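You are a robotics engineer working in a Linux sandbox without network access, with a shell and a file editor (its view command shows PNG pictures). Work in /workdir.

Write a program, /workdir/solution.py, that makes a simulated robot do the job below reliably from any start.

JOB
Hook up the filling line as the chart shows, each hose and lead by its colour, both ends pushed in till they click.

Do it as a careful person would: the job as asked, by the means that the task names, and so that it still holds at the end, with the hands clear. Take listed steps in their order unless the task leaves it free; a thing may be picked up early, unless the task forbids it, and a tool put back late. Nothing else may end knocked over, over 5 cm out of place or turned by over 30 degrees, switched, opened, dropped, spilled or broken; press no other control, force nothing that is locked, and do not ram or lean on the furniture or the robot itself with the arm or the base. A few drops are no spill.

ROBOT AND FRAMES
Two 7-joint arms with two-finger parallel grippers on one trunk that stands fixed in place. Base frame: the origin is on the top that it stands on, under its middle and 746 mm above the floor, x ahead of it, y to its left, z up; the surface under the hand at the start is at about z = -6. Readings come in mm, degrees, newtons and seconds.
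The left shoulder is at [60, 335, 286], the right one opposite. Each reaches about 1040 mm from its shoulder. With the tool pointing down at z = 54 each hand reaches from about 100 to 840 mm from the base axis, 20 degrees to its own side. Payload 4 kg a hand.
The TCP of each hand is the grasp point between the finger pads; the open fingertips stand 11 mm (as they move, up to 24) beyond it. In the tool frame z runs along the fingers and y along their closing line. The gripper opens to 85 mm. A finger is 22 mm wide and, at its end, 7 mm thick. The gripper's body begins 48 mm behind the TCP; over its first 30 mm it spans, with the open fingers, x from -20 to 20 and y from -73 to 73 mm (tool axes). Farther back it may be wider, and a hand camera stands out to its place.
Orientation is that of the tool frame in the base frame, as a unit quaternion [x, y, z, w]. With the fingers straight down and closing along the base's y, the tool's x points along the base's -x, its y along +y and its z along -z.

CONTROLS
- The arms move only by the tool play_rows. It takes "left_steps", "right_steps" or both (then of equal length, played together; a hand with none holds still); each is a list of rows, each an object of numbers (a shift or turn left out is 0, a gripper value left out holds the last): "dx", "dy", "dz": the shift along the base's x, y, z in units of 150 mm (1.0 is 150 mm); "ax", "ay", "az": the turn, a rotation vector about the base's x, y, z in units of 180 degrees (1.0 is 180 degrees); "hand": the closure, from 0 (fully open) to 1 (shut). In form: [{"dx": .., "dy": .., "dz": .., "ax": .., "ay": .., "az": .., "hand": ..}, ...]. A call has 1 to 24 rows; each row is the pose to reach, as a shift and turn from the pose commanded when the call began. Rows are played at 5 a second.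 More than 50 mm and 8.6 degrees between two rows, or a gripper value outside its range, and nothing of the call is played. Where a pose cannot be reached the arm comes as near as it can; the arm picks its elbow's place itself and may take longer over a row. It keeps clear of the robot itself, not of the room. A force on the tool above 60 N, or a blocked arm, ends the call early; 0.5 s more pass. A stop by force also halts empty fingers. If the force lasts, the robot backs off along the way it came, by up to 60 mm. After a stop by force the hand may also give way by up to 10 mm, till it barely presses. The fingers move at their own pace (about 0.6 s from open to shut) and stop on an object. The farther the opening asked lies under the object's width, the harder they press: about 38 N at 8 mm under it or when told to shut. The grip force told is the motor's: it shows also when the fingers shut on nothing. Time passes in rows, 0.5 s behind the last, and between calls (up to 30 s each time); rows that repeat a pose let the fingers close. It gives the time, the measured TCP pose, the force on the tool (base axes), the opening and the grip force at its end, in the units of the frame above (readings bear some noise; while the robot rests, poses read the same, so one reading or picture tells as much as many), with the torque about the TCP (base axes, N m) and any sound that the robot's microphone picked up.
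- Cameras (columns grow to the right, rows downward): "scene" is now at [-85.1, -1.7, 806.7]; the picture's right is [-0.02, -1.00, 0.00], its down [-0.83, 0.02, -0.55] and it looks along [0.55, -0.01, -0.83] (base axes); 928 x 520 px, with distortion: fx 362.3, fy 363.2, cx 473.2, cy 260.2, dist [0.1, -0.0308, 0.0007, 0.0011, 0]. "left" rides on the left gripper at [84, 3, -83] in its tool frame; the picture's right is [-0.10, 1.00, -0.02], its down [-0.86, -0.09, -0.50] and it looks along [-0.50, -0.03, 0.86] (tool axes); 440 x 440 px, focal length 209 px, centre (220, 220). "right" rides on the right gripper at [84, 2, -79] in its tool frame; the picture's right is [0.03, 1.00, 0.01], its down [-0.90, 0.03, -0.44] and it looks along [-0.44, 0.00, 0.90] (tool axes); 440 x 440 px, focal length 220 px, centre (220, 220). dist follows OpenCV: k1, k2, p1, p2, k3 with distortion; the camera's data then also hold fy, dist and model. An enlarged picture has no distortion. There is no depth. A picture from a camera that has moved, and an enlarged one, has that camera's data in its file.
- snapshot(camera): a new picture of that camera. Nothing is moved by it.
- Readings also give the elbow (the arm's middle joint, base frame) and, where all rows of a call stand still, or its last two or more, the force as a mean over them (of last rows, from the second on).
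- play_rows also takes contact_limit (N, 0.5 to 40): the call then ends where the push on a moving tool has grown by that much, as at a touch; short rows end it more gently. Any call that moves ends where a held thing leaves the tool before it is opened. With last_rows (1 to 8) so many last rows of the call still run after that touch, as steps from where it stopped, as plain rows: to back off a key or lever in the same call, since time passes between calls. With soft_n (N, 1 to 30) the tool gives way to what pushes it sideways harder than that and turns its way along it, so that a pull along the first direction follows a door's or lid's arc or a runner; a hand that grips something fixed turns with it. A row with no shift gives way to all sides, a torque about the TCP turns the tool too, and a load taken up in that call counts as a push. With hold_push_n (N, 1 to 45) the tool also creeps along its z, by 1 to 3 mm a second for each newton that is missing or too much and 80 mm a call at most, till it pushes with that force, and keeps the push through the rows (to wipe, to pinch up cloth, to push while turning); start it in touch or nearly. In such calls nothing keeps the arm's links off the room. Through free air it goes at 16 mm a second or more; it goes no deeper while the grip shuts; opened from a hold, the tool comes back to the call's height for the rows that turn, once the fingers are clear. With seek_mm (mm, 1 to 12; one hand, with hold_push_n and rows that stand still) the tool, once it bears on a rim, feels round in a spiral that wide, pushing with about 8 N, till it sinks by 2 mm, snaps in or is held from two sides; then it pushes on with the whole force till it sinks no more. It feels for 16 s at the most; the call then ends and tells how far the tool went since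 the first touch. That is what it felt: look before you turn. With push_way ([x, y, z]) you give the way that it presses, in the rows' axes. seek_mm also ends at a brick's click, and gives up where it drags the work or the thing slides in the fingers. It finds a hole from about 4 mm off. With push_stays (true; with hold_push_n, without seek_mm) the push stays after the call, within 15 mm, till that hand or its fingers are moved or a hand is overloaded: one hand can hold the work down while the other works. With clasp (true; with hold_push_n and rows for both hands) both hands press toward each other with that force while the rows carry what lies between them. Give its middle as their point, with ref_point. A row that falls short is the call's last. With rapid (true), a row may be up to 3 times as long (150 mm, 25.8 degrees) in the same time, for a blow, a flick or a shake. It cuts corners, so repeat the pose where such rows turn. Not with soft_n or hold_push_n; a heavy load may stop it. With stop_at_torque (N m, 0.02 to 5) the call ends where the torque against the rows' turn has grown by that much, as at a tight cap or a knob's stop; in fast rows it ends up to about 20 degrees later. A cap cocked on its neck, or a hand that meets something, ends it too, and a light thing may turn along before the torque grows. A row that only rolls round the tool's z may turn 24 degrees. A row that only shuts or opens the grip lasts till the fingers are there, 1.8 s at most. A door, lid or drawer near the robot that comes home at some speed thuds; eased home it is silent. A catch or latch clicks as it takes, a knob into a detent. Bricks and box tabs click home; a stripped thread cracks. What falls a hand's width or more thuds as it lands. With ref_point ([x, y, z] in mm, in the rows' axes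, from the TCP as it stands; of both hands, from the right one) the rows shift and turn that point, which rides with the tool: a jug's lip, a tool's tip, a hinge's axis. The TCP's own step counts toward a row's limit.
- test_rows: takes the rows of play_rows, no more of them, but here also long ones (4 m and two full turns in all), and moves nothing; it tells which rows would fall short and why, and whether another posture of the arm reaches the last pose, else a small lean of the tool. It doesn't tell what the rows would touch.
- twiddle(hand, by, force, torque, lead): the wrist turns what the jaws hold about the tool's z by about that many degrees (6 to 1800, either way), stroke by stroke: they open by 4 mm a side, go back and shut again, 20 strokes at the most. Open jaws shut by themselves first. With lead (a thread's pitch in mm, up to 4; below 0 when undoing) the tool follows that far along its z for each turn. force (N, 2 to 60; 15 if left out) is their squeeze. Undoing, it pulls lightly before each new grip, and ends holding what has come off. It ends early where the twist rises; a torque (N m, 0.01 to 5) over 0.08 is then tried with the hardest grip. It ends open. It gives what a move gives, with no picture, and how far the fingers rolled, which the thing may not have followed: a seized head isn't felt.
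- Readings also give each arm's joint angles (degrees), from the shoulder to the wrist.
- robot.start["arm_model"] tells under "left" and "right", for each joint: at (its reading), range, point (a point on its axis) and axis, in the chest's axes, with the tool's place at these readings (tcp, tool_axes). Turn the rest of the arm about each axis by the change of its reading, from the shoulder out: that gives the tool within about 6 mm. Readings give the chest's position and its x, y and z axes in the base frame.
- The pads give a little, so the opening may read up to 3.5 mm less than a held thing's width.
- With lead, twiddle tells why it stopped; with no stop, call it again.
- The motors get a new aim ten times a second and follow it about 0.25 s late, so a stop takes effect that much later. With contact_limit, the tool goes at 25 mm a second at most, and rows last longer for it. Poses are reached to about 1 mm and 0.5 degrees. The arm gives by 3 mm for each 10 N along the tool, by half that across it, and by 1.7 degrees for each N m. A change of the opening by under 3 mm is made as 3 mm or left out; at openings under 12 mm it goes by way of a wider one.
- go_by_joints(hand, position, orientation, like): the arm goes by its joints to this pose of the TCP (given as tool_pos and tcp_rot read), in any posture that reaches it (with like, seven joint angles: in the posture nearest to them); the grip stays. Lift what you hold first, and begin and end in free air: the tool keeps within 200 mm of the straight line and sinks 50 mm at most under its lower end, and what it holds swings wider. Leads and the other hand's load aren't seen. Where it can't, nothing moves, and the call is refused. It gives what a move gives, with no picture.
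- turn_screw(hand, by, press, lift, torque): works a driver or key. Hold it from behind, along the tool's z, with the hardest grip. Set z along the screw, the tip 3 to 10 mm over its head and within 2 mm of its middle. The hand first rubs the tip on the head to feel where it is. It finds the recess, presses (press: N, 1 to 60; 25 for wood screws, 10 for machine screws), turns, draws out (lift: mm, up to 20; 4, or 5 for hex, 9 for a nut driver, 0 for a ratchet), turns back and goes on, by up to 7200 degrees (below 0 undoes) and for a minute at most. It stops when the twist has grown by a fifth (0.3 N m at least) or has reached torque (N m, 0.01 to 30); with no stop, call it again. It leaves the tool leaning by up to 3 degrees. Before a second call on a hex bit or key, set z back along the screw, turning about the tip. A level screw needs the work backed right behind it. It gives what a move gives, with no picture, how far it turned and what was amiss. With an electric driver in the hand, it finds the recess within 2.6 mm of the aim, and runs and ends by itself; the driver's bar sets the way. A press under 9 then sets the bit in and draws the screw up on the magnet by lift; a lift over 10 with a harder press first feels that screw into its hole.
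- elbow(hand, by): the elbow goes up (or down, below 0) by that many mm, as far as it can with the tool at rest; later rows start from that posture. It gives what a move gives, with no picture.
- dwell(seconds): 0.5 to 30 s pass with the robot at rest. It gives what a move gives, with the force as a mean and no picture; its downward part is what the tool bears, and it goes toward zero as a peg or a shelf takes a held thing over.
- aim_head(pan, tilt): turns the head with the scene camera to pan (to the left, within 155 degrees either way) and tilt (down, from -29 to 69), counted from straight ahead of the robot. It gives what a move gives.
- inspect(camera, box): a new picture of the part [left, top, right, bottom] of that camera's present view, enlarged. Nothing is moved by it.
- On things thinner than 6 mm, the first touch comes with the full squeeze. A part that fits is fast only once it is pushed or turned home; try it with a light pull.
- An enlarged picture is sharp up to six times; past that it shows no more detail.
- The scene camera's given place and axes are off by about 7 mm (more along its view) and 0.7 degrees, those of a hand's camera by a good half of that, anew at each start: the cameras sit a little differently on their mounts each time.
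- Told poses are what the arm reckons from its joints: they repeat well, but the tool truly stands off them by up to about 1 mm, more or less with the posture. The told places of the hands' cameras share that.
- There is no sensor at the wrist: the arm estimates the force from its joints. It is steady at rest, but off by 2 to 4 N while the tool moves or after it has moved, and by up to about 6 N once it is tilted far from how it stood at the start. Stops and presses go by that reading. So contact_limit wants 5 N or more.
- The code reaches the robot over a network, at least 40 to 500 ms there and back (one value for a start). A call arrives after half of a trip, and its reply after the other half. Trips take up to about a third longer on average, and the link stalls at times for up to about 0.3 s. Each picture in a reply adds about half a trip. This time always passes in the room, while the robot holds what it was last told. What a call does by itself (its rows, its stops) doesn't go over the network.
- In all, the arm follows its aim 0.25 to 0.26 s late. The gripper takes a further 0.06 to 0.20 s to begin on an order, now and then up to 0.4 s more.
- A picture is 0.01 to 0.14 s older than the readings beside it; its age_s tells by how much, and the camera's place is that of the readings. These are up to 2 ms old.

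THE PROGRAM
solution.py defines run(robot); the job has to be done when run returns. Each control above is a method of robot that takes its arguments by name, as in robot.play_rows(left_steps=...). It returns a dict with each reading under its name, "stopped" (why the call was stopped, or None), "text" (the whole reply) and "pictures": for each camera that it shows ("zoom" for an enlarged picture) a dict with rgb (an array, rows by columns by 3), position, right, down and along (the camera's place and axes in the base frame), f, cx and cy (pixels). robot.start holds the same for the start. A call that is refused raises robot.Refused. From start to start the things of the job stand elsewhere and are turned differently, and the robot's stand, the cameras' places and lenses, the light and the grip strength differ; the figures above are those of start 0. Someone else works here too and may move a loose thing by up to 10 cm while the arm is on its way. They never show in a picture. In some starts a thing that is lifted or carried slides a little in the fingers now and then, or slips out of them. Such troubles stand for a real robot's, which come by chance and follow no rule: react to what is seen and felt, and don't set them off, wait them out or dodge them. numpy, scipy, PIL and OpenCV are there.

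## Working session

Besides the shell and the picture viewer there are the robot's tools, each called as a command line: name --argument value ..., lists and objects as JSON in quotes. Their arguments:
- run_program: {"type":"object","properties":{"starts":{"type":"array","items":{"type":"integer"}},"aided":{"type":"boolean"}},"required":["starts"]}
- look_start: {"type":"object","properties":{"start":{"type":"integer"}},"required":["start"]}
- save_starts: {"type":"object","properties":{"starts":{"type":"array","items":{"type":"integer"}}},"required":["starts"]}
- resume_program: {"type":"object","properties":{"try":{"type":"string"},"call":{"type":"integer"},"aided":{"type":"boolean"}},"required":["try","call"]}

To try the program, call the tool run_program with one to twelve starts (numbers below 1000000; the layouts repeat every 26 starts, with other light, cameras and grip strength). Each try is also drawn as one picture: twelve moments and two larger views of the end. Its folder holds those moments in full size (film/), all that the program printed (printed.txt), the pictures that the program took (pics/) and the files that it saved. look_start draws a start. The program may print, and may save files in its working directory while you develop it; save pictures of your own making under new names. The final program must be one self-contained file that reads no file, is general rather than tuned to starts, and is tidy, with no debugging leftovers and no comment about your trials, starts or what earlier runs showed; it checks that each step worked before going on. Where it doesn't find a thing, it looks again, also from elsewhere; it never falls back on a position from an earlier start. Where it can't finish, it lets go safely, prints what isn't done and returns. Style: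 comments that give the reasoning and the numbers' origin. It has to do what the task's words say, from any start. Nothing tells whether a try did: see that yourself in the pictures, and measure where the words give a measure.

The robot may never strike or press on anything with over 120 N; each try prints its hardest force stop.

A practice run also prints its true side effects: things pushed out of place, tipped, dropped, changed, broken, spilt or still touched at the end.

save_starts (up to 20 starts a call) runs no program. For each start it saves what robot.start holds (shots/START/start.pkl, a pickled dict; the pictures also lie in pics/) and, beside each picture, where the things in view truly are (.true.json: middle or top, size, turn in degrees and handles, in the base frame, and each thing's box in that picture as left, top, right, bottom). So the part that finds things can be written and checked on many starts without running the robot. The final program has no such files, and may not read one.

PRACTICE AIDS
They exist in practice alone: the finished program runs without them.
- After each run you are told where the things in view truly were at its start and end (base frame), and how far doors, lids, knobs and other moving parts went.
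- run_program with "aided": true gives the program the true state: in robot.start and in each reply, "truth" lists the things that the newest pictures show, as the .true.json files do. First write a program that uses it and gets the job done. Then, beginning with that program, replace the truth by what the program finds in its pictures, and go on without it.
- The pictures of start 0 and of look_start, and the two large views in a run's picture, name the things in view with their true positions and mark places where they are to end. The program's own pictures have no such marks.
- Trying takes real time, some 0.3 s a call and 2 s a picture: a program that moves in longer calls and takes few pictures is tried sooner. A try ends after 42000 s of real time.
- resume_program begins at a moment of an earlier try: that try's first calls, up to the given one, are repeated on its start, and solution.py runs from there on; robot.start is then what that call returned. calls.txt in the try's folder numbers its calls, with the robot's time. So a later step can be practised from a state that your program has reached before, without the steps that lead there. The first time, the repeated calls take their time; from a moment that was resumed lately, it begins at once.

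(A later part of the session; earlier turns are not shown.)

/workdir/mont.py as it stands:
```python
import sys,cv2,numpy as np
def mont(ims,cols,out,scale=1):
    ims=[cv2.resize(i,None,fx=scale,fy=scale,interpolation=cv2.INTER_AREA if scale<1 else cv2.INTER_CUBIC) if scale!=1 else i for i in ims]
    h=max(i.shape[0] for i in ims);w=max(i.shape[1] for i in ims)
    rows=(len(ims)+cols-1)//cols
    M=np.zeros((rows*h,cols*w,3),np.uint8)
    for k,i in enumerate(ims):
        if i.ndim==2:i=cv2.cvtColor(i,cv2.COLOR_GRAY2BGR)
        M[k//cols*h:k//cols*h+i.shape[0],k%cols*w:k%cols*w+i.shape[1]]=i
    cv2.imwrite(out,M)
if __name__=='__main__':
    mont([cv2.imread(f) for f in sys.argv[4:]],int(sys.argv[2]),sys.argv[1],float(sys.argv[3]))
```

```bash
cd /workdir && cat src/h_fit.py src/i_move.py
```

```text
# ----------------------------------------------------------------- measuring a plug from close by

def lathe(colour):
    """A plug's profile from its cord to its tip: (x, radius, number of the paint from there on)."""
    s = SHAPES[colour]
    hose = s.cord > 3  # its coupler has a white ferrule and a black seal; a lead has a boot
    seal = [(5.3, s.pin, 2), (6.55, s.pin, 1)] if hose else []
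    return np.array([(-TAIL - 1, s.cord, 0), (-TAIL, s.cord, hose), (-TAIL, s.cord + 0.4, hose), (-BODY, 4.85, 0),
                     (-BODY, 0.75 * s.body, 0), (3 - BODY, s.body, 0), (-1, s.body, 0), (0, s.body - 1, 0), (0, s.pin, 1),
                     *seal, (s.nose - 2.8, s.pin, 1), (s.nose, 0.55 * s.pin, 1), (s.nose, 0, 1)], float)


def outline(colour, plug, eye):
    """Points on the edges that a plug shows to an eye, and the edges' directions there."""
    x, r, paint = lathe(colour).T
    e = plug.into(eye)
    frame = plug @ Pose(np.zeros(3), spin("x", np.degrees(np.arctan2(e[2], e[1]))))  # its y toward the eye
    e = frame.into(eye)
    dx, dr = np.diff(x), np.diff(r)
    # A band of the profile faces the eye where the cosine of the angle round the axis is over this.
    edge_on = (dx * r[:-1] + dr * (e[0] - x[:-1])) / np.maximum(dx * e[1], 1e-6)
    points, ways = [], []
    for k in range(len(dx)):
        if dx[k] > 1.9 and abs(edge_on[k]) < 1:
            for angle, share in itertools.product(np.arccos(edge_on[k]) * np.array([-1, 1]), np.arange(1, dx[k] - 0.7, 1.5) / dx[k]):
                out = np.array([0, np.cos(angle), np.sin(angle)])
                points.append([x[k] + share * dx[k], 0, 0] + (r[k] + share * dr[k]) * out)
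                ways.append([dx[k], 0, 0] + dr[k] * out)
        for angle in np.linspace(0, 2 * np.pi, 2 * int(2 * r[k] + 2) if k else 0, endpoint=False):
            before, after = np.cos(angle) > edge_on[k - 1:k + 1]
            if before != after or before and paint[k - 1] != paint[k]:
                points.append([x[k], r[k] * np.cos(angle), r[k] * np.sin(angle)])
                ways.append([0, -np.sin(angle), np.cos(angle)])
    points, ways = np.array(points), unit(ways)
    sight = points[:, None] + unit(e - points)[:, None] * np.arange(0.4, 40, 0.5)[:, None]
    free = (length(sight[..., 1:]) > np.interp(sight[..., 0], x, r, 0, 0) - 0.03).all(1)
    return frame.out(points[free]), ways[free] @ frame.rot.T


class Edges:
    """The colour edges of an enlarged picture, to which a plug's outline is fitted."""

    def __init__(self, view, line, near):
        self.view, self.line, self.scale = view, line, float(view.pixels_per_mm(near))
        # Dividing by the brightness round it makes an edge as strong in shadow as in light.
        light = view.rgb.astype(np.float32) + 10
        self.level = cv2.GaussianBlur(light.mean(-1), (0, 0), 2.5)
        image = 2 * light - light.mean(-1, keepdims=True)  # hue counts double, as shading has none
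        self.slopes = {}
        for name, blur in (("coarse", max(0.45 * self.scale, 1.0)), ("fine", 1.2)):
            smooth = cv2.GaussianBlur(image, (0, 0), blur)
            self.slopes[name] = [cv2.Sobel(smooth, -1, *axis, scale=np.hypot(blur, 1) / 8) for axis in ((1, 0), (0, 1))]

    def contour(self, colour, plug):
        """The outline's points that aren't hidden by a finger or in a socket, with their normals."""
        points, ways = outline(colour, plug, self.view.pose.pos)
        keep = self.view.sample(points[None])[1][0] & (distance_to_line(self.line.into(points)) > 0.3)
        along = unit(self.view.project(points + 0.1 * ways) - self.view.project(points))
        return points[keep], (along[:, ::-1] * (1, -1))[keep]

    def strength(self, kind, uv, normals):
        """The change of colour along the normals at these pixels, and the brightness there."""
        uv = np.clip(uv, -10, 1e4).astype(np.float32)
        across = sum(cv2.remap(slope, uv, None, cv2.INTER_LINEAR) * normals[:, k, None] for k, slope in enumerate(self.slopes[kind]))
        return length(across), cv2.remap(self.level, uv, None, cv2.INTER_LINEAR, borderValue=1e6)

    def scan(self, colour, plugs, shifts):
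        """The best of these poses, each tried with all these shifts."""
        best = (-1.0, plugs[0])
        for plug in plugs:
            points, normals = self.contour(colour, plug)
            if len(points) > 10:
                strength = np.divide(*self.strength("coarse", self.view.project(points + shifts[:, None]), normals))
                score = (strength / (strength + 0.25)).mean(1)
                if score.max() > best[0]:
                    best = (score.max(), plug.shifted(shifts[score.argmax()]))
        return best[1]

    def matches(self, colour, plug, reach):
        """For each point of the outline: its normal, the pixel of the edge near it and that edge's weight."""
        points, normals = self.contour(colour, plug)
        if not len(points):
            return points, normals, normals, np.zeros(0)
        offsets = np.linspace(-1, 1, 41) * max(reach * self.scale, 2.5)
        uv = self.view.project(points) + offsets[:, None, None] * normals
        change, level = self.strength("fine", uv, normals)
        peaks = (change / level)[1:-1] * (change[1:-1] >= np.maximum(change[:-2], change[2:]))
        best = (peaks / (peaks + 0.25) * (1 - 0.5 * (offsets[1:-1, None] / offsets[-1]) ** 2)).argmax(0)
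        each = np.arange(len(points))
        return points, normals, uv[best + 1, each], ramp(peaks[best, each], 0.04, 0.15)


def nudged(plug, by):
    """A plug shifted along its own axes and turned about its middle, up and then to the left."""
    return plug @ Pose.aimed(np.subtract(by[:3], [BODY / 2, 0, 0]), by[4], by[3]) @ Pose([BODY / 2, 0, 0])


def fit_plug(colour, edges, plug, expected, doubt):
    """Draw a plug's pose onto the edges. What they leave open stays as expected, within the doubt
    (three shifts, two turns). Gives the pose and the share of its outline that lies on an edge."""
    middle = np.array([-BODY / 2, 0, 0])
    for reach in (1.5, 1.0, 0.7, 0.5):
        points, normals, uv, weights = edges.matches(colour, plug, reach)
        own = plug.into(points)

        def gaps(pose):
            return ((edges.view.project(pose.out(own)) - uv) * normals).sum(1) / edges.scale

        def misfit(by):
            pose = nudged(plug, by)
            miss = gaps(pose) * weights / 0.25
            off = np.r_[expected.into(pose.out(middle)) - middle, np.degrees(pose.ahead @ expected.rot)[:0:-1]]
            return np.r_[miss / (1 + 2 * miss ** 2) ** 0.35, off / doubt]  # a false edge counts for little

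        plug = nudged(plug, least_squares(misfit, np.zeros(5), max_nfev=10).x)
    return plug, (weights * (abs(gaps(plug)) < 0.4)).sum() / max(len(weights), 20)


def enlarged(arm, colour, plug, margin):
    ends = plug.out([(-TAIL, 0, 0), (SHAPES[colour].nose, 0, 0)])
    return Edges(arm.rig.look(arm.name, ends, margin), arm.rig.line, plug.pos)


def measure_lying(arm, colour, rough, play=8):
    """The pose of a loose plug from the hand's camera; None if no plug lies about there, within
    that play along its axis."""
    edges = enlarged(arm, colour, rough, play + 6)
    rest = arm.rig.bench + SHAPES[colour].body
    sight = edges.view.pose.pos - rough.pos
    sight /= sight[2]
    flat = Pose.aimed(rough.pos + (rest - rough.pos[2]) * sight, rough.heading)
    # Most plugs lie flat, but one may be propped on a cord or hang from its own.
    for heights, rises in (([rough.pos[2] - rest], [rough.rise]), ((0, 7, 15, 25, 36), (-36, -24, -12, 0, 12, 24))):
        turned = [nudged(flat, [0, 0, 0, rise, swing]) for rise in rises for swing in range(-16, 17, 4)]
        shifts = lattice([*flat.rot.T[:2], sight], np.arange(-play, play + 0.1, 0.8), np.linspace(-5, 5, 13), heights)
        plug, support = fit_plug(colour, edges, edges.scan(colour, turned, shifts), flat, (30, 30, 12, 15, 30))
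        print("  lying", colour, P(plug), round(plug.pos[2] - rest, 1), round(support, 2))  #dev
        if support > 0.6:
            if plug.out([-BODY / 2, 0, 0])[2] < rest + 5 and abs(plug.rise) < 6:
                # The bench's height is known better than the plug's size in the picture tells it.
                plug = fit_plug(colour, edges, plug, flat, (30, 30, 0.1, 0.5, 30))[0]
            return plug
    return None


def measure_held(edges, colour, expected):
    """The pose of the plug in the fingers, where it may have slid or tipped; None if it isn't seen.
    It is taken to have tipped only if that fits clearly better."""
    best, least = None, 0.35
    for sinks, tips, doubt in (([0], [0], (3, 1, 0.6, 0.8, 0.5)), (range(-8, 7, 2), range(-40, 41, 4), (6, 1, 3, 12, 0.5))):
        shifts = lattice(expected.rot.T, np.arange(-10, 10.1, 0.5), np.linspace(-1.5, 1.5, 5), sinks)
        first = edges.scan(colour, [nudged(expected, [0, 0, 0, tip, 0]) for tip in tips], shifts)
        plug, support = fit_plug(colour, edges, first, expected, doubt)
        print("  held", P(expected.inverse() @ plug), round(support, 2))  #dev
        if support > least:
            best, least = plug, support + 0.15
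        if support > 0.7:
            break
    return best


def find_disc(edges, socket):
    """The socket as this picture shows it, by the rim of its grey disc round the plug. In an unlike
    posture the arm's reckoning differs from the survey's by up to 4 mm."""
    eye = socket.into(edges.view.pose.pos)
    angles = np.arctan2(eye[2], eye[1]) + np.linspace(-1.7, 1.7, 35)
    rim = socket.out(DISC * np.stack([0 * angles, np.cos(angles), np.sin(angles)], -1))
    normals = unit(np.gradient(edges.view.project(rim), axis=0))[:, ::-1] * (1, -1)
    shifts = lattice(socket.rot.T[1:], np.linspace(-3, 3, 31), np.linspace(-6, 6, 61))
    strength = np.divide(*edges.strength("fine", edges.view.project(rim + shifts[:, None]), normals))
    score = (strength / (strength + 0.05)).mean(1)
    print("  disc", shifts[score.argmax()] @ socket.rot, round(score.max(), 2))  #dev
    return socket.shifted(shifts[score.argmax()])


def measure_standout(arm, colour, socket):
    """How far the body of the plug in a socket stands off the device; None if no plug is seen there."""
    edges = enlarged(arm, colour, socket @ Pose([-5, 0, 0]), 12)
    socket = find_disc(edges, socket)
    shifts = lattice(socket.rot.T[:2], np.arange(-SHAPES[colour].nose, 2.1, 0.4), np.linspace(-1, 1, 5))
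    plug, support = fit_plug(colour, edges, edges.scan(colour, [socket @ Pose([-0.5, 0, 0])], shifts), socket, (10, 1, 0.2, 1, 2))
    print("  standout", P(socket.inverse() @ plug), round(support, 2))  #dev
    return -socket.into(plug.pos)[0] if support > 0.4 else None


# ------------------------------------------------------------------- planning grasps and carries

FINGER = 7.0  # a fingertip's thickness
CARRY_HEIGHT = 75.0  # of a carried plug: the fingertips then pass 15 mm over those in their sockets
BARE = 12.0  # so many mm2 of clutter are only blur
USUAL_PUSH, HARDEST_PUSH = 34.0, 47.0  # most plugs click at under 30 N; no push fit takes over 45
BOW = 160.0  # a hooked-up cord hangs out at most so far before the devices
HOVER, LOOK = 28.0, 110.0  # heights over the grasp for the last and the first look at a plug


class Hold(namedtuple("Hold", "handle radius grip opening slide way")):
    """A way to take and move something. handle: its frame; grip: the tool in that frame; slide: how
    far ahead of the grasp the fingers come down; way: the handle's later poses."""

    @property
    def grasp(self):
        return self.handle @ self.grip

    @property
    def tools(self):
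        return [pose @ self.grip for pose in self.way]

    def over(self, height):
        """The tool that high over where it comes down, drawn up in the plane of its pads."""
        across = self.grasp.rot[:, 1]
        return self.grasp.shifted(self.slide * unit(self.handle.ahead * (1, 1, 0)) + height * unit(UP - across * across[2]))


Move = namedtuple("Move", "cost arm posture hold")


def grip_frame(radius, lean, roll, opening):
    """The tool in a plug's frame. It leans back, so that its body clears the devices and its camera
    looks over the plug at the socket. The fingers stay 5 mm behind the front and 1 mm over the bench."""
    rot = spin("x", roll) @ spin("y", -lean) @ FINGERS_DOWN
    lean, tilt = np.radians([lean, abs(roll)])
    depth = (radius - min(1.0, radius / 5) - (opening / 2 + FINGER) * np.sin(tilt)) / np.cos(tilt)
    tips = spin("x", roll) @ [-5 - PAD_HALF * np.cos(lean), 0, PAD_HALF * np.sin(lean) - depth]
    return Pose(tips - rot[:, 2] * fingertip(2 * radius), rot)


def cheapest_move(arms, choices, push=None):
    """The best of the choices (penalty, hold) that an arm can do, or None."""
    best, barred = None, set()
    for penalty, hold in sorted(choices, key=lambda choice: choice[0]):
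        if best is not None and penalty + 3 > best.cost:
            break
        for arm in arms:
            if (arm, hold[:5]) in barred or not all(len(arm.options(tool, hold.opening)[0]) for tool in (hold.grasp, hold.over(0))):
                barred.add((arm, hold[:5]))
            elif len(arm.options(hold.tools[-1], hold.opening)[0]):
                plan = arm.plan([hold.over(LOOK), hold.over(HOVER), hold.grasp] + hold.tools, hold.opening, push=push)
                if plan and (best is None or plan[0] / 3 + penalty < best.cost):
                    best = Move(plan[0] / 3 + penalty, arm, plan[1][0], hold)
    return best


def carry_way(line, plug, k, swing, detour, roll):
    """A plug's poses from the bench into socket k: up, across to a place that far before the socket
    while it turns by swing, then forward and down. It turns about its cord, so as not to pull on it."""
    start = line.inverse() @ plug
    way = [Pose([*start.pos[:2], CARRY_HEIGHT], start.rot)]
    first, last = start.out(KNEE), KNEE + (-detour, SOCKETS[k].y, 0)
    for s in np.linspace(0, 1, int(max(length(last - first) / 70, abs(swing) / 25)) + 2):
        knee = Pose.aimed(last + (first - last) * (1 - s) ** 1.5, s * swing - swing, (1 - s) * start.rise, s * roll)
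        x, y, _ = knee.out(-KNEE)
        way.append(Pose([min(x, -detour), y, CARRY_HEIGHT], knee.rot))
    way += [Pose.aimed(SOCKET_PLACES[k] + (x, 0, z), 0, 0, roll) for x, z in ((-34, CARRY_HEIGHT - SOCKET_HEIGHT), (-34, 0), (0, 0))]
    way = [line @ pose for pose in way]
    for pose in way[:-4]:  # far out, the arm reaches that high only with its wrist drawn back
        pose.rot = turn(15 * ramp(length(pose.pos), 550, 750) * unit(np.cross(pose.pos, UP))) @ pose.rot
    return way


def landings(bench, colour, handle, radius, bold):
    """Where the fingers can come down on the bare bench, as (penalty, opening, slide). If a cord lies
    beside the handle, they come down ahead of it or behind it and shove the cord off as they slide
    to their place. With bold, the least cluttered place will do where none is bare."""
    def clutter(opening, slide):
        return bench.clutter(colour, handle, slide - 29, slide - 2, radius + 1.5, opening / 2 + FINGER + 1.5)

    wide, narrow = 2 * radius + 12, 2 * radius + 6
    if clutter(narrow, 0) < BARE:
        return [(penalty, opening, 0) for penalty, opening in enumerate((wide, narrow)) if clutter(opening, 0) < BARE]
    areas = {slide: clutter(narrow, slide) for slide in range(-42, 61, 6)}
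    nearest = [min((slide for slide in areas if slide * way > 0 and areas[slide] < BARE), key=abs, default=None) for way in (1, -1)]
    found = [(2 + abs(slide) / 12, narrow, slide + 2 * np.sign(slide)) for slide in nearest if slide is not None]
    if bold:
        found.append((12, narrow, min(areas, key=lambda slide: areas[slide] + abs(slide))))
    return found


def plan_hookup(rig, colour, plug, places, k, swing, anchor):
    """How to take a plug and bring it to socket k. places: its landings; anchor: where its cord is fast, if it is."""
    radius, choices = SHAPES[colour].body, []
    slack = 0.92 * SHAPES[colour].reach - 40  # up to this span between its knees the cord isn't taut
    for roll, end_roll, (rank, detour) in itertools.product((0, -8, 8), (0, -15, 15, -30, 30), enumerate((120, 70, 180))):
        way = carry_way(rig.line, plug, k, swing, detour, end_roll - roll)
        spans = [0 if anchor is None else length(pose.out(KNEE) - anchor) for pose in way]
        if spans[-4] < slack and max(spans) < max(slack, spans[0] + 5):
            for (penalty, opening, slide), (lean, dislike) in itertools.product(places, ((10, 0), (20, 2), (30, 4), (5, 4))):
                if not roll or opening == places[-1][1]:
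                    penalty += dislike + abs(roll) / 2 + abs(end_roll) / 7 + 1.5 * rank
                    choices.append((penalty, Hold(plug, radius, grip_frame(radius, lean, roll, opening), opening, slide, way)))
    return cheapest_move(rig.arms.values(), choices, USUAL_PUSH * rig.line.ahead)


def awkwardness(rig, bench, colour, plug, k):
    """How bad a place is for a loose plug that belongs in socket k: near the devices, other cords
    or the robot's feet, or too far for the arm that reaches that socket."""
    x, y, _ = rig.line.into(plug.pos)
    feet = np.array([arm.kin.shoulder[:2] for arm in rig.arms.values()])
    wrist, socket = plug.out([-70, 0, 0])[:2], rig.line.out(SOCKET_PLACES[k])[:2]  # the wrist reaches out 730 mm
    stretch = (ramp(length(wrist - feet), 620, 940) + ramp(length(socket - feet), 780, 1100)).min()
    to_feet = min(*length(plug.pos[:2] - feet), length(plug.pos[:2]))
    return (10 * ramp(-x, 110, 30) + 5 * ramp(bench.clutter(colour, plug, -50, 20, 0, 35), 0, 300)
            + 10 * ramp(to_feet, 210, 90) + 15 * stretch + 100 * (x < -430 or not -900 < y < 230))


def plan_tow(rig, bench, seen, k, swing, anchor, traps, rng):
    """How to draw a plug that can't be taken as it lies to a better place: by its body, with the
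    hand at any slant, or else by its cord. From under the bows of other cords (traps) it is drawn
    out backward by its cord. With rng, the choice differs from the last time's."""
    colour, plug, shape = seen.colour, seen.pose, SHAPES[seen.colour]
    middle = plug @ Pose([-16, 0, 0])
    spots = [(0, middle, shape.body, (0, -10, 10, -17, 17, -24, 24))]
    spots += [(5 * n + 20, Pose.aimed(seen.path[n], bearing(seen.path[n - 3] - seen.path[n + 3])), shape.cord, [0])
              for n in (4, 8, 13, 20, 28, 36) if n + 3 < len(seen.path)]
    spots = [spot for spot in spots if all(spot[0] > seen.under[other] + 40 for other in traps)]
    first = 0 if rng is None or not spots else rng.integers(len(spots))
    for slack, spot, radius, rolls in spots[first:] + spots[:first]:
        goals = []
        for heading, distance in itertools.product(range(0, 360, 30), (60, 100, 150)):
            shift = distance * spin("z", heading)[:, 0]
            span, new_span = (0, 0) if anchor is None else length([spot.pos - anchor, spot.pos + shift - anchor])
            # A plug goes along with the first 60 mm of its cord, and trails after a farther part.
            trail = middle.pos - spot.pos - shift * (slack > 60)
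            if new_span < shape.reach - slack - 15 and (slack <= 60 or length(trail) > slack + 45):
                twist = 0 if slack else np.clip(swing, -30, 30)
                ends = Pose.aimed(spot.pos + shift + unit(trail) * slack, bearing(trail) if slack else plug.heading + twist)
                springing = max(span - new_span, 0) / distance  # a cord that is bent toward its fast end springs back
                cost = awkwardness(rig, bench, colour, ends @ Pose([16, 0, 0]), k) + distance / 100 + 3 * springing
                cost += 10 * len(traps) * ramp(-rig.line.into(ends.pos)[0], BOW + 20, 60)
                goals.append((cost + (0 if rng is None else rng.uniform(0, 4)), shift, twist))
        choices = []
        for facing in (0, 180):
            to_handle = Pose.aimed([0, 0, 0], facing) @ Pose([16, 0, 0])
            handle = spot @ to_handle
            places = [place for place in landings(bench, colour, handle, max(radius, 5), False) if not slack or place[2] == 0]
            for (penalty, opening, slide), lean, roll in itertools.product(places, (0, 20, 35), rolls):
                grip = grip_frame(radius, lean, roll, opening)
                for cost, shift, twist in sorted(goals, key=lambda goal: goal[0])[:5]:
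                    way = [Pose.aimed(np.r_[(spot.pos + s * shift)[:2], rig.bench + radius + lift], spot.heading + s * twist) @ to_handle
                           for s, lift in ((0.15, 0 if roll else 18), (0.5, 18), (1, 18), (1, 1))]
                    choices.append((penalty + cost + lean / 20 + abs(roll) * opening / 100, Hold(handle, radius, grip, opening, slide, way)))
        move = cheapest_move(rig.arms.values(), choices)
        if move:
            return move
    return None
```

```bash
cd /workdir && for s in 6 12 25 19 23; do echo "=== $s"; ./ctx.sh 024_start$s 5 | cut -c1-220; done; cat ctx.sh
```

```text
=== 6
  JUDGE PUMP A True
NEXT blue [(18, [-238.0, -448.0], 'left')] call 157
  lying blue [ 268.  -297.9   11.2] h-75.6 r-0.8 3.1 0.99
  HOOK left NOZZLES A swing 77 at [-228. -444.    8.] h-77 lean 10 roll 0 endroll -15 open 22 slide 6 cost 16.3 to [-120. -475.]
  lying blue [ 268.8 -297.7   10.3] h-75.6 r-0.5 2.2 0.97
Trying again, since a finger came down on something beside the blue cord.
--
  lying white [ 432.8 -249.4   11.8] h108.8 r-4.0 4.7 0.95
  HOOK right PUMP START swing -108 at [ -63. -397.   12.] h108 lean 10 roll 0 endroll 0 open 26 slide 0 cost 3.6 to [-120. -360.]
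  lying white [ 433.2 -249.    10.1] h109.1 r-3.0 3.1 0.95
  STOP 318 stopped in row 2 (right hand): the force on the tool changed by as much as was asked; the  None
  STOP 319 stopped in row 1 (right hand): the force on the tool changed by as much as was asked; the  None
Trying again, since a finger came down on something beside the white cord.
--
  lying white [ 433.  -249.2   11.6] h108.8 r-3.9 4.5 0.95
  HOOK right PUMP START swing -108 at [ -63. -397.   12.] h108 lean 10 roll 0 endroll 0 open 26 slide 0 cost 3.5 to [-120. -360.]
  lying white [ 433.3 -248.8    9.8] h109.1 r-2.9 2.8 0.98
  STOP 332 stopped in row 2 (right hand): the force on the tool changed by as much as was asked; the  None
  STOP 333 stopped in row 1 (right hand): the force on the tool changed by as much as was asked; the  None
Trying again, since a finger came down on something beside the white cord.
=== 12
  held [-7.1  0.4 -0.2] h-0.4 r0.4 1.0
  hole [-0.   -0.53  0.2 ]
  push cap 38 [-0.5  0.2] -14.8:0 -12.2:1 -9.0:1 -8.9:4 -8.8:7 -8.1:10 -7.6:12 -4.7:11 -4.8:14 -4.5:16 -3.9:18 -3.9:20 -3.4:21 -1.3:21 -1.2:23 -1.3:23+5 -1.2:23+10 -1.3:23+15 -1.2:23+20 -1.2
  standout [-1.8 -0.   0. ] h-0.0 r0.0 0.99
  standout [-0.6 -0.9  0.4] h0.3 r0.5 0.97
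  JUDGE NOZZLES B False
--
  standout [-1.8  0.2  0.2] h0.4 r0.0 1.0
  push cap 47 [0.1 0. ] -2.5:0 -2.5:4 -2.4:7 -2.5:10 -2.6:12 -2.3:14 -2.3:17 -2.3:19 -2.2:22 -2.1:24 0.2:22+5! [-0.5 -0.6]
  standout [0.4 0.1 0.4] h0.6 r0.7 0.99
  JUDGE NOZZLES B True
NEXT black [(33, [-128.0, -246.0], 'left'), (15, [-229.0, -640.0], 'right')] call 146
Trying again, since the black plug is not where it was seen.
--
  held [-0.7 -0.3  0.5] h-0.1 r0.4 0.93
  hole [ 0.   -0.31  0.24]
  push cap 33 [0.2 0. ] -12.0:0 -9.4:1 -7.4:1 -5.8:4 -5.3:9 -4.4:11 -3.9:13 -1.5:13 0.3:14! [ 0.1 -0.1]
  standout [ 0.8 -0.3  0.3] h-0.0 r0.8 0.97
  JUDGE PUMP POWER True
Trying again, since a black plug is not to be found.
--
  held [ 0.4 -0.1  0. ] h0.1 r-1.0 0.95
  hole [ 0.   -0.02 -0.11]
  push cap 30 [-0.2 -0.7] -14.8:0 -11.8:-0 -9.3:2 -8.4:5 -8.2:8 -7.1:11 -5.2:13 -4.6:17 -4.6:21 -3.5:23 -3.1:27 -3.1:30 -2.8:30 -2.8:29 -2.6:29+5 -2.3:29+10 -2.2:30+10 -1.8:30+15 -1.3:30+20 
  standout [-1.2 -0.  -0. ] h0.2 r-0.1 1.0
  standout [-1.  -0.2  0.2] h0.6 r-0.1 1.0
  JUDGE PUMP IN False
--
  standout [ 0.5 -0.2  0.5] h-0.3 r1.2 0.82
  JUDGE PUMP START True
NEXT white [(41, [-9.0, -563.0], None)] call 495
  lying white [ 476.8 -434.7    8.5] h-62.9 r9.5 8.3 0.78
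  TOW left r 2 at [ -57. -489.    2.] h-24 lean 20 roll 0 endroll 0 open 16 slide 0 cost 11.7 to [-188. -417.] []
Trying again, since a finger came down on something beside the white cord.
NEXT white [(33, [-10.0, -570.0], None)] call 515
  lying white [ 474.9 -440.5    7.4] h-50.9 r8.0 7.2 0.81
  TOW right r 7 at [  -8. -565.   14.] h-50 lean 0 roll 24 endroll 24 open 20 slide 0 cost 11.2 to [-131. -635.] []
  lying white [ 471.3 -439.9    4.6] h-52.2 r2.0 4.4 0.77
  took right gap 0.0 grip 30.8 off [ 0.97 -1.43  4.82]
Trying again, since the fingers did not close on the white cord alone.
=== 25
  lying white [ 404.6 -121.1    5.5] h108.3 r-4.1 4.9 0.84
  HOOK left PUMP START swing -109 at [ -59. -331.   12.] h109 lean 10 roll 0 endroll 0 open 20 slide 0 cost 5.0 to [-120. -360.]
  lying white [ 405.1 -120.8    4. ] h108.6 r-3.4 3.5 0.88
  STOP 129 stopped in row 2 (left hand): the force on the tool changed by as much as was asked; the c None
  STOP 130 stopped in row 1 (left hand): the force on the tool changed by as much as was asked; the c None
Trying again, since a finger came down on something beside the white cord.
--
  lying white [ 404.9 -121.1    6. ] h108.5 r-4.9 5.4 0.88
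  HOOK left PUMP START swing -109 at [ -59. -331.   12.] h109 lean 10 roll 0 endroll 0 open 20 slide 0 cost 5.0 to [-120. -360.]
  lying white [ 405.1 -120.8    4.2] h108.6 r-3.5 3.6 0.88
  STOP 149 stopped in row 2 (left hand): the force on the tool changed by as much as was asked; the c None
  STOP 150 stopped in row 1 (left hand): the force on the tool changed by as much as was asked; the c None
Trying again, since a finger came down on something beside the white cord.
=== 19
  HOOK left NOZZLES B swing 114 at [-265. -552.    8.] h-114 lean 20 roll 0 endroll -15 open 28 slide 0 cost 7.4 to [-120. -520.]
  lying green [ 251.1 -387.     9.1] h-108.0 r-0.1 1.8 0.96
  took left gap 16.1 grip 37.7 off [ 0.36 -0.23 -0.33]
  held [-10.7   0.3   0.5] h-0.3 r0.7 0.95
  hole [-0.   -0.    0.66]
Trying again, since the green plug has turned too far in the fingers.
=== 23
  JUDGE PUMP B True
NEXT green [(10, [-222.0, -576.0], 'left')] call 145
  lying green [ 226.3 -324.4    1.3] h-104.6 r-0.9 3.3 0.99
  HOOK left NOZZLES B swing 104 at [-216. -573.    8.] h-104 lean 10 roll 0 endroll 0 open 22 slide 8 cost 5.9 to [-120. -520.]
  lying green [ 226.1 -324.8   -0.2] h-104.6 r-0.6 1.8 1.0
Trying again, since a finger came down on something beside the green cord.
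#!/bin/bash
# lines before each trouble
grep -v "another way" runs/$1/log.txt | grep -B${2:-4} -E "Trying again|Stopped|JUDGE.*(False|None)" | cut -c1-${3:-190}
```

```bash
cd /workdir && cat dev.py | head -60; ls runs/024_start6 runs/024_start6/pics | head -60; sed -n 314,322p runs/024_start6/calls.txt | cut -c1-250
```

```text
import glob,pickle,json,sys,time
for f in sorted(glob.glob('/workdir/src/*.py')): exec(compile(open(f).read(),f,'exec'))
from mont import mont
def start(s): return pickle.load(open(f'/workdir/shots/{s}/start.pkl','rb'))
np.set_printoptions(precision=2,suppress=True,linewidth=170)
import os
def pic(path):
    j=json.load(open(path[:-4]+'.json'));j=dict(j);j['rgb']=cv2.imread(path)[:,:,::-1].copy();return j
def pics(run,kind=''): return sorted(glob.glob(f'/workdir/runs/{run}/pics/*{kind}.png'))
def survey(run):
    d=pickle.load(open(f'/workdir/runs/{run}/survey.pkl','rb'));d['L']=Pose.aimed(*d['line']);return d
def bgr(x): return np.clip(x,0,255).astype(np.uint8)[...,::-1].copy()
class Fake:
    "replays a run's state at the call that made a given picture"
    class Refused(Exception): pass
def replay(run):
    log=pickle.load(open(f'/workdir/runs/{run}/log.pkl','rb'));files=[p for p in pics(run) if not os.path.basename(p).startswith('000')]
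    f=Fake();f.start=dict(log[0][2]);f.start['pictures']={c:pic(f'/workdir/runs/{run}/pics/000_{c}.png') for c in ('left','right','scene')}
    rig=Rig(f);out=[];rd=dict(f.start);k=0
    if os.path.exists(f'/workdir/runs/{run}/survey.pkl'):
        d=survey(run);rig.line=d['L']
        for n,a in rig.arms.items(): a.mount_error=Pose(*d['mounts'][n])
    for i,(n,a,rep) in enumerate(log[1:]):
        rd=dict(rd);rd.update(rep)
        for c in rep['pictures']:
            if k<len(files): out.append((i+1,a.get('camera',c),files[k],rd));k+=1
    def view(j):
        i,cam,fn,rd=out[j];rig.readings=rd;v=View(pic(fn));arm=rig.arms.get(cam)
        if arm is not None: v.pose=v.told@arm.mount_error
        rig._mask_robot(v,arm);return v
    return rig,out,view
def truth(s):
    j=json.load(open(glob.glob(f'/workdir/shots/{s%26}/**/*scene.true.json',recursive=True)[0]))
    return [t for t in (j if isinstance(j,list) else j['things']) if 'plug' in t['name'] or 'coupler' in t['name']]
DRAW={'red':(0,0,255),'yellow':(0,255,255),'blue':(255,120,0),'green':(0,255,0),'white':(255,0,255),'black':(255,255,0)}
def drawmap(m,found):
    im=bgr(m.ratio*120);im[~m.shown]//=2
    P=lambda p:tuple(np.round(((m.line.into(p)[:2]-(m.FAR,m.RIGHT))/m.CELL)[::-1]).astype(int).tolist())
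    for s in found:
        cv2.arrowedLine(im,P(s.pose.out([-29,0,0])),P(s.pose.out([25,0,0])),(255,0,255),1,tipLength=0.2)
        for p in s.path[::2]: cv2.circle(im,P(p),1,DRAW[s.colour],-1)
    return im[::-1,::-1].copy()
def P(p): return f"{p.pos.round(1)} h{p.heading:.1f} r{p.rise:.1f}"
exec(open('/workdir/devrec.py').read().split('def describe')[1].split('def final_picture')[0].join(['def describe','']))
WIRING={'red':[0,1],'yellow':[2,3],'blue':[4,8],'green':[5,9],'white':[6,10],'black':[7,11]}
def job_of(rig):
    J=Job.__new__(Job);J.rig=rig;J.arms=list(rig.arms.values());J.survey=Survey(rig);J.wiring=WIRING;J.loose=[];J.visited=[];J.lost={c:0 for c in COLOURS};J.attempts=dict(J.lost);return J
def at_call(out,c): return [j for j,o in enumerate(out) if o[0]==c][0]
def loglines(run): return open(f'/workdir/runs/{run}/log.txt').read().splitlines()
def show(run,calls,cols=4,h=330):
    rig,out,view=replay(run);ims=[]
    for i,cam,fn,rd in out:
        if i in calls:
            im=cv2.imread(fn);s=h/max(im.shape[:2]);im=cv2.resize(im,None,fx=s,fy=s,interpolation=cv2.INTER_AREA);c=np.zeros((h,h,3),np.uint8);c[:im.shape[0],:im.shape[1]]=im[:h,:h]
            cv2.putText(c,f'{run[4:]} {i} {cam}',(3,14),0,0.45,(255,0,255),1);ims.append(c)
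    return ims
def sheet(ims,cols=4,fn='/workdir/v/a.png'):
    ims=list(ims)+[np.zeros_like(ims[0])]*(-len(ims)%cols);cv2.imwrite(fn,np.vstack([np.hstack(ims[i:i+cols]) for i in range(0,len(ims),cols)]))
runs/024_start6:
calls.txt
film
film.png
final.png
log.pkl
log.txt
map044.jpg
map052.jpg
map085.jpg
map088.jpg
map120.jpg
map123.jpg
map157.jpg
map160.jpg
map170.jpg
map173.jpg
map188.jpg
map195.jpg
map233.jpg
map236.jpg
map267.jpg
map276.jpg
map310.jpg
map313.jpg
map324.jpg
map327.jpg
map338.jpg
map341.jpg
map371.jpg
map374.jpg
map406.jpg
map409.jpg
map439.jpg
map442.jpg
map468.jpg
map471.jpg
map501.jpg
map508.jpg
pics
printed.txt
pushes.pkl
solution.py
survey.pkl

runs/024_start6/pics:
000_left.json
000_left.png
000_right.json
000_right.png
000_scene.json
000_scene.png
009_scene.json
009_scene.png
013_left.json
013_left.png
015_zoom.json
015_zoom.png
019_zoom.json
019_zoom.png
314 519.8 s inspect
315 521.0 s play_rows
316 523.8 s play_rows
317 523.9 s inspect
318 526.1 s play_rows
319 527.2 s play_rows
320 528.8 s play_rows
321 531.2 s go_by_joints
322 533.7 s go_by_joints
```

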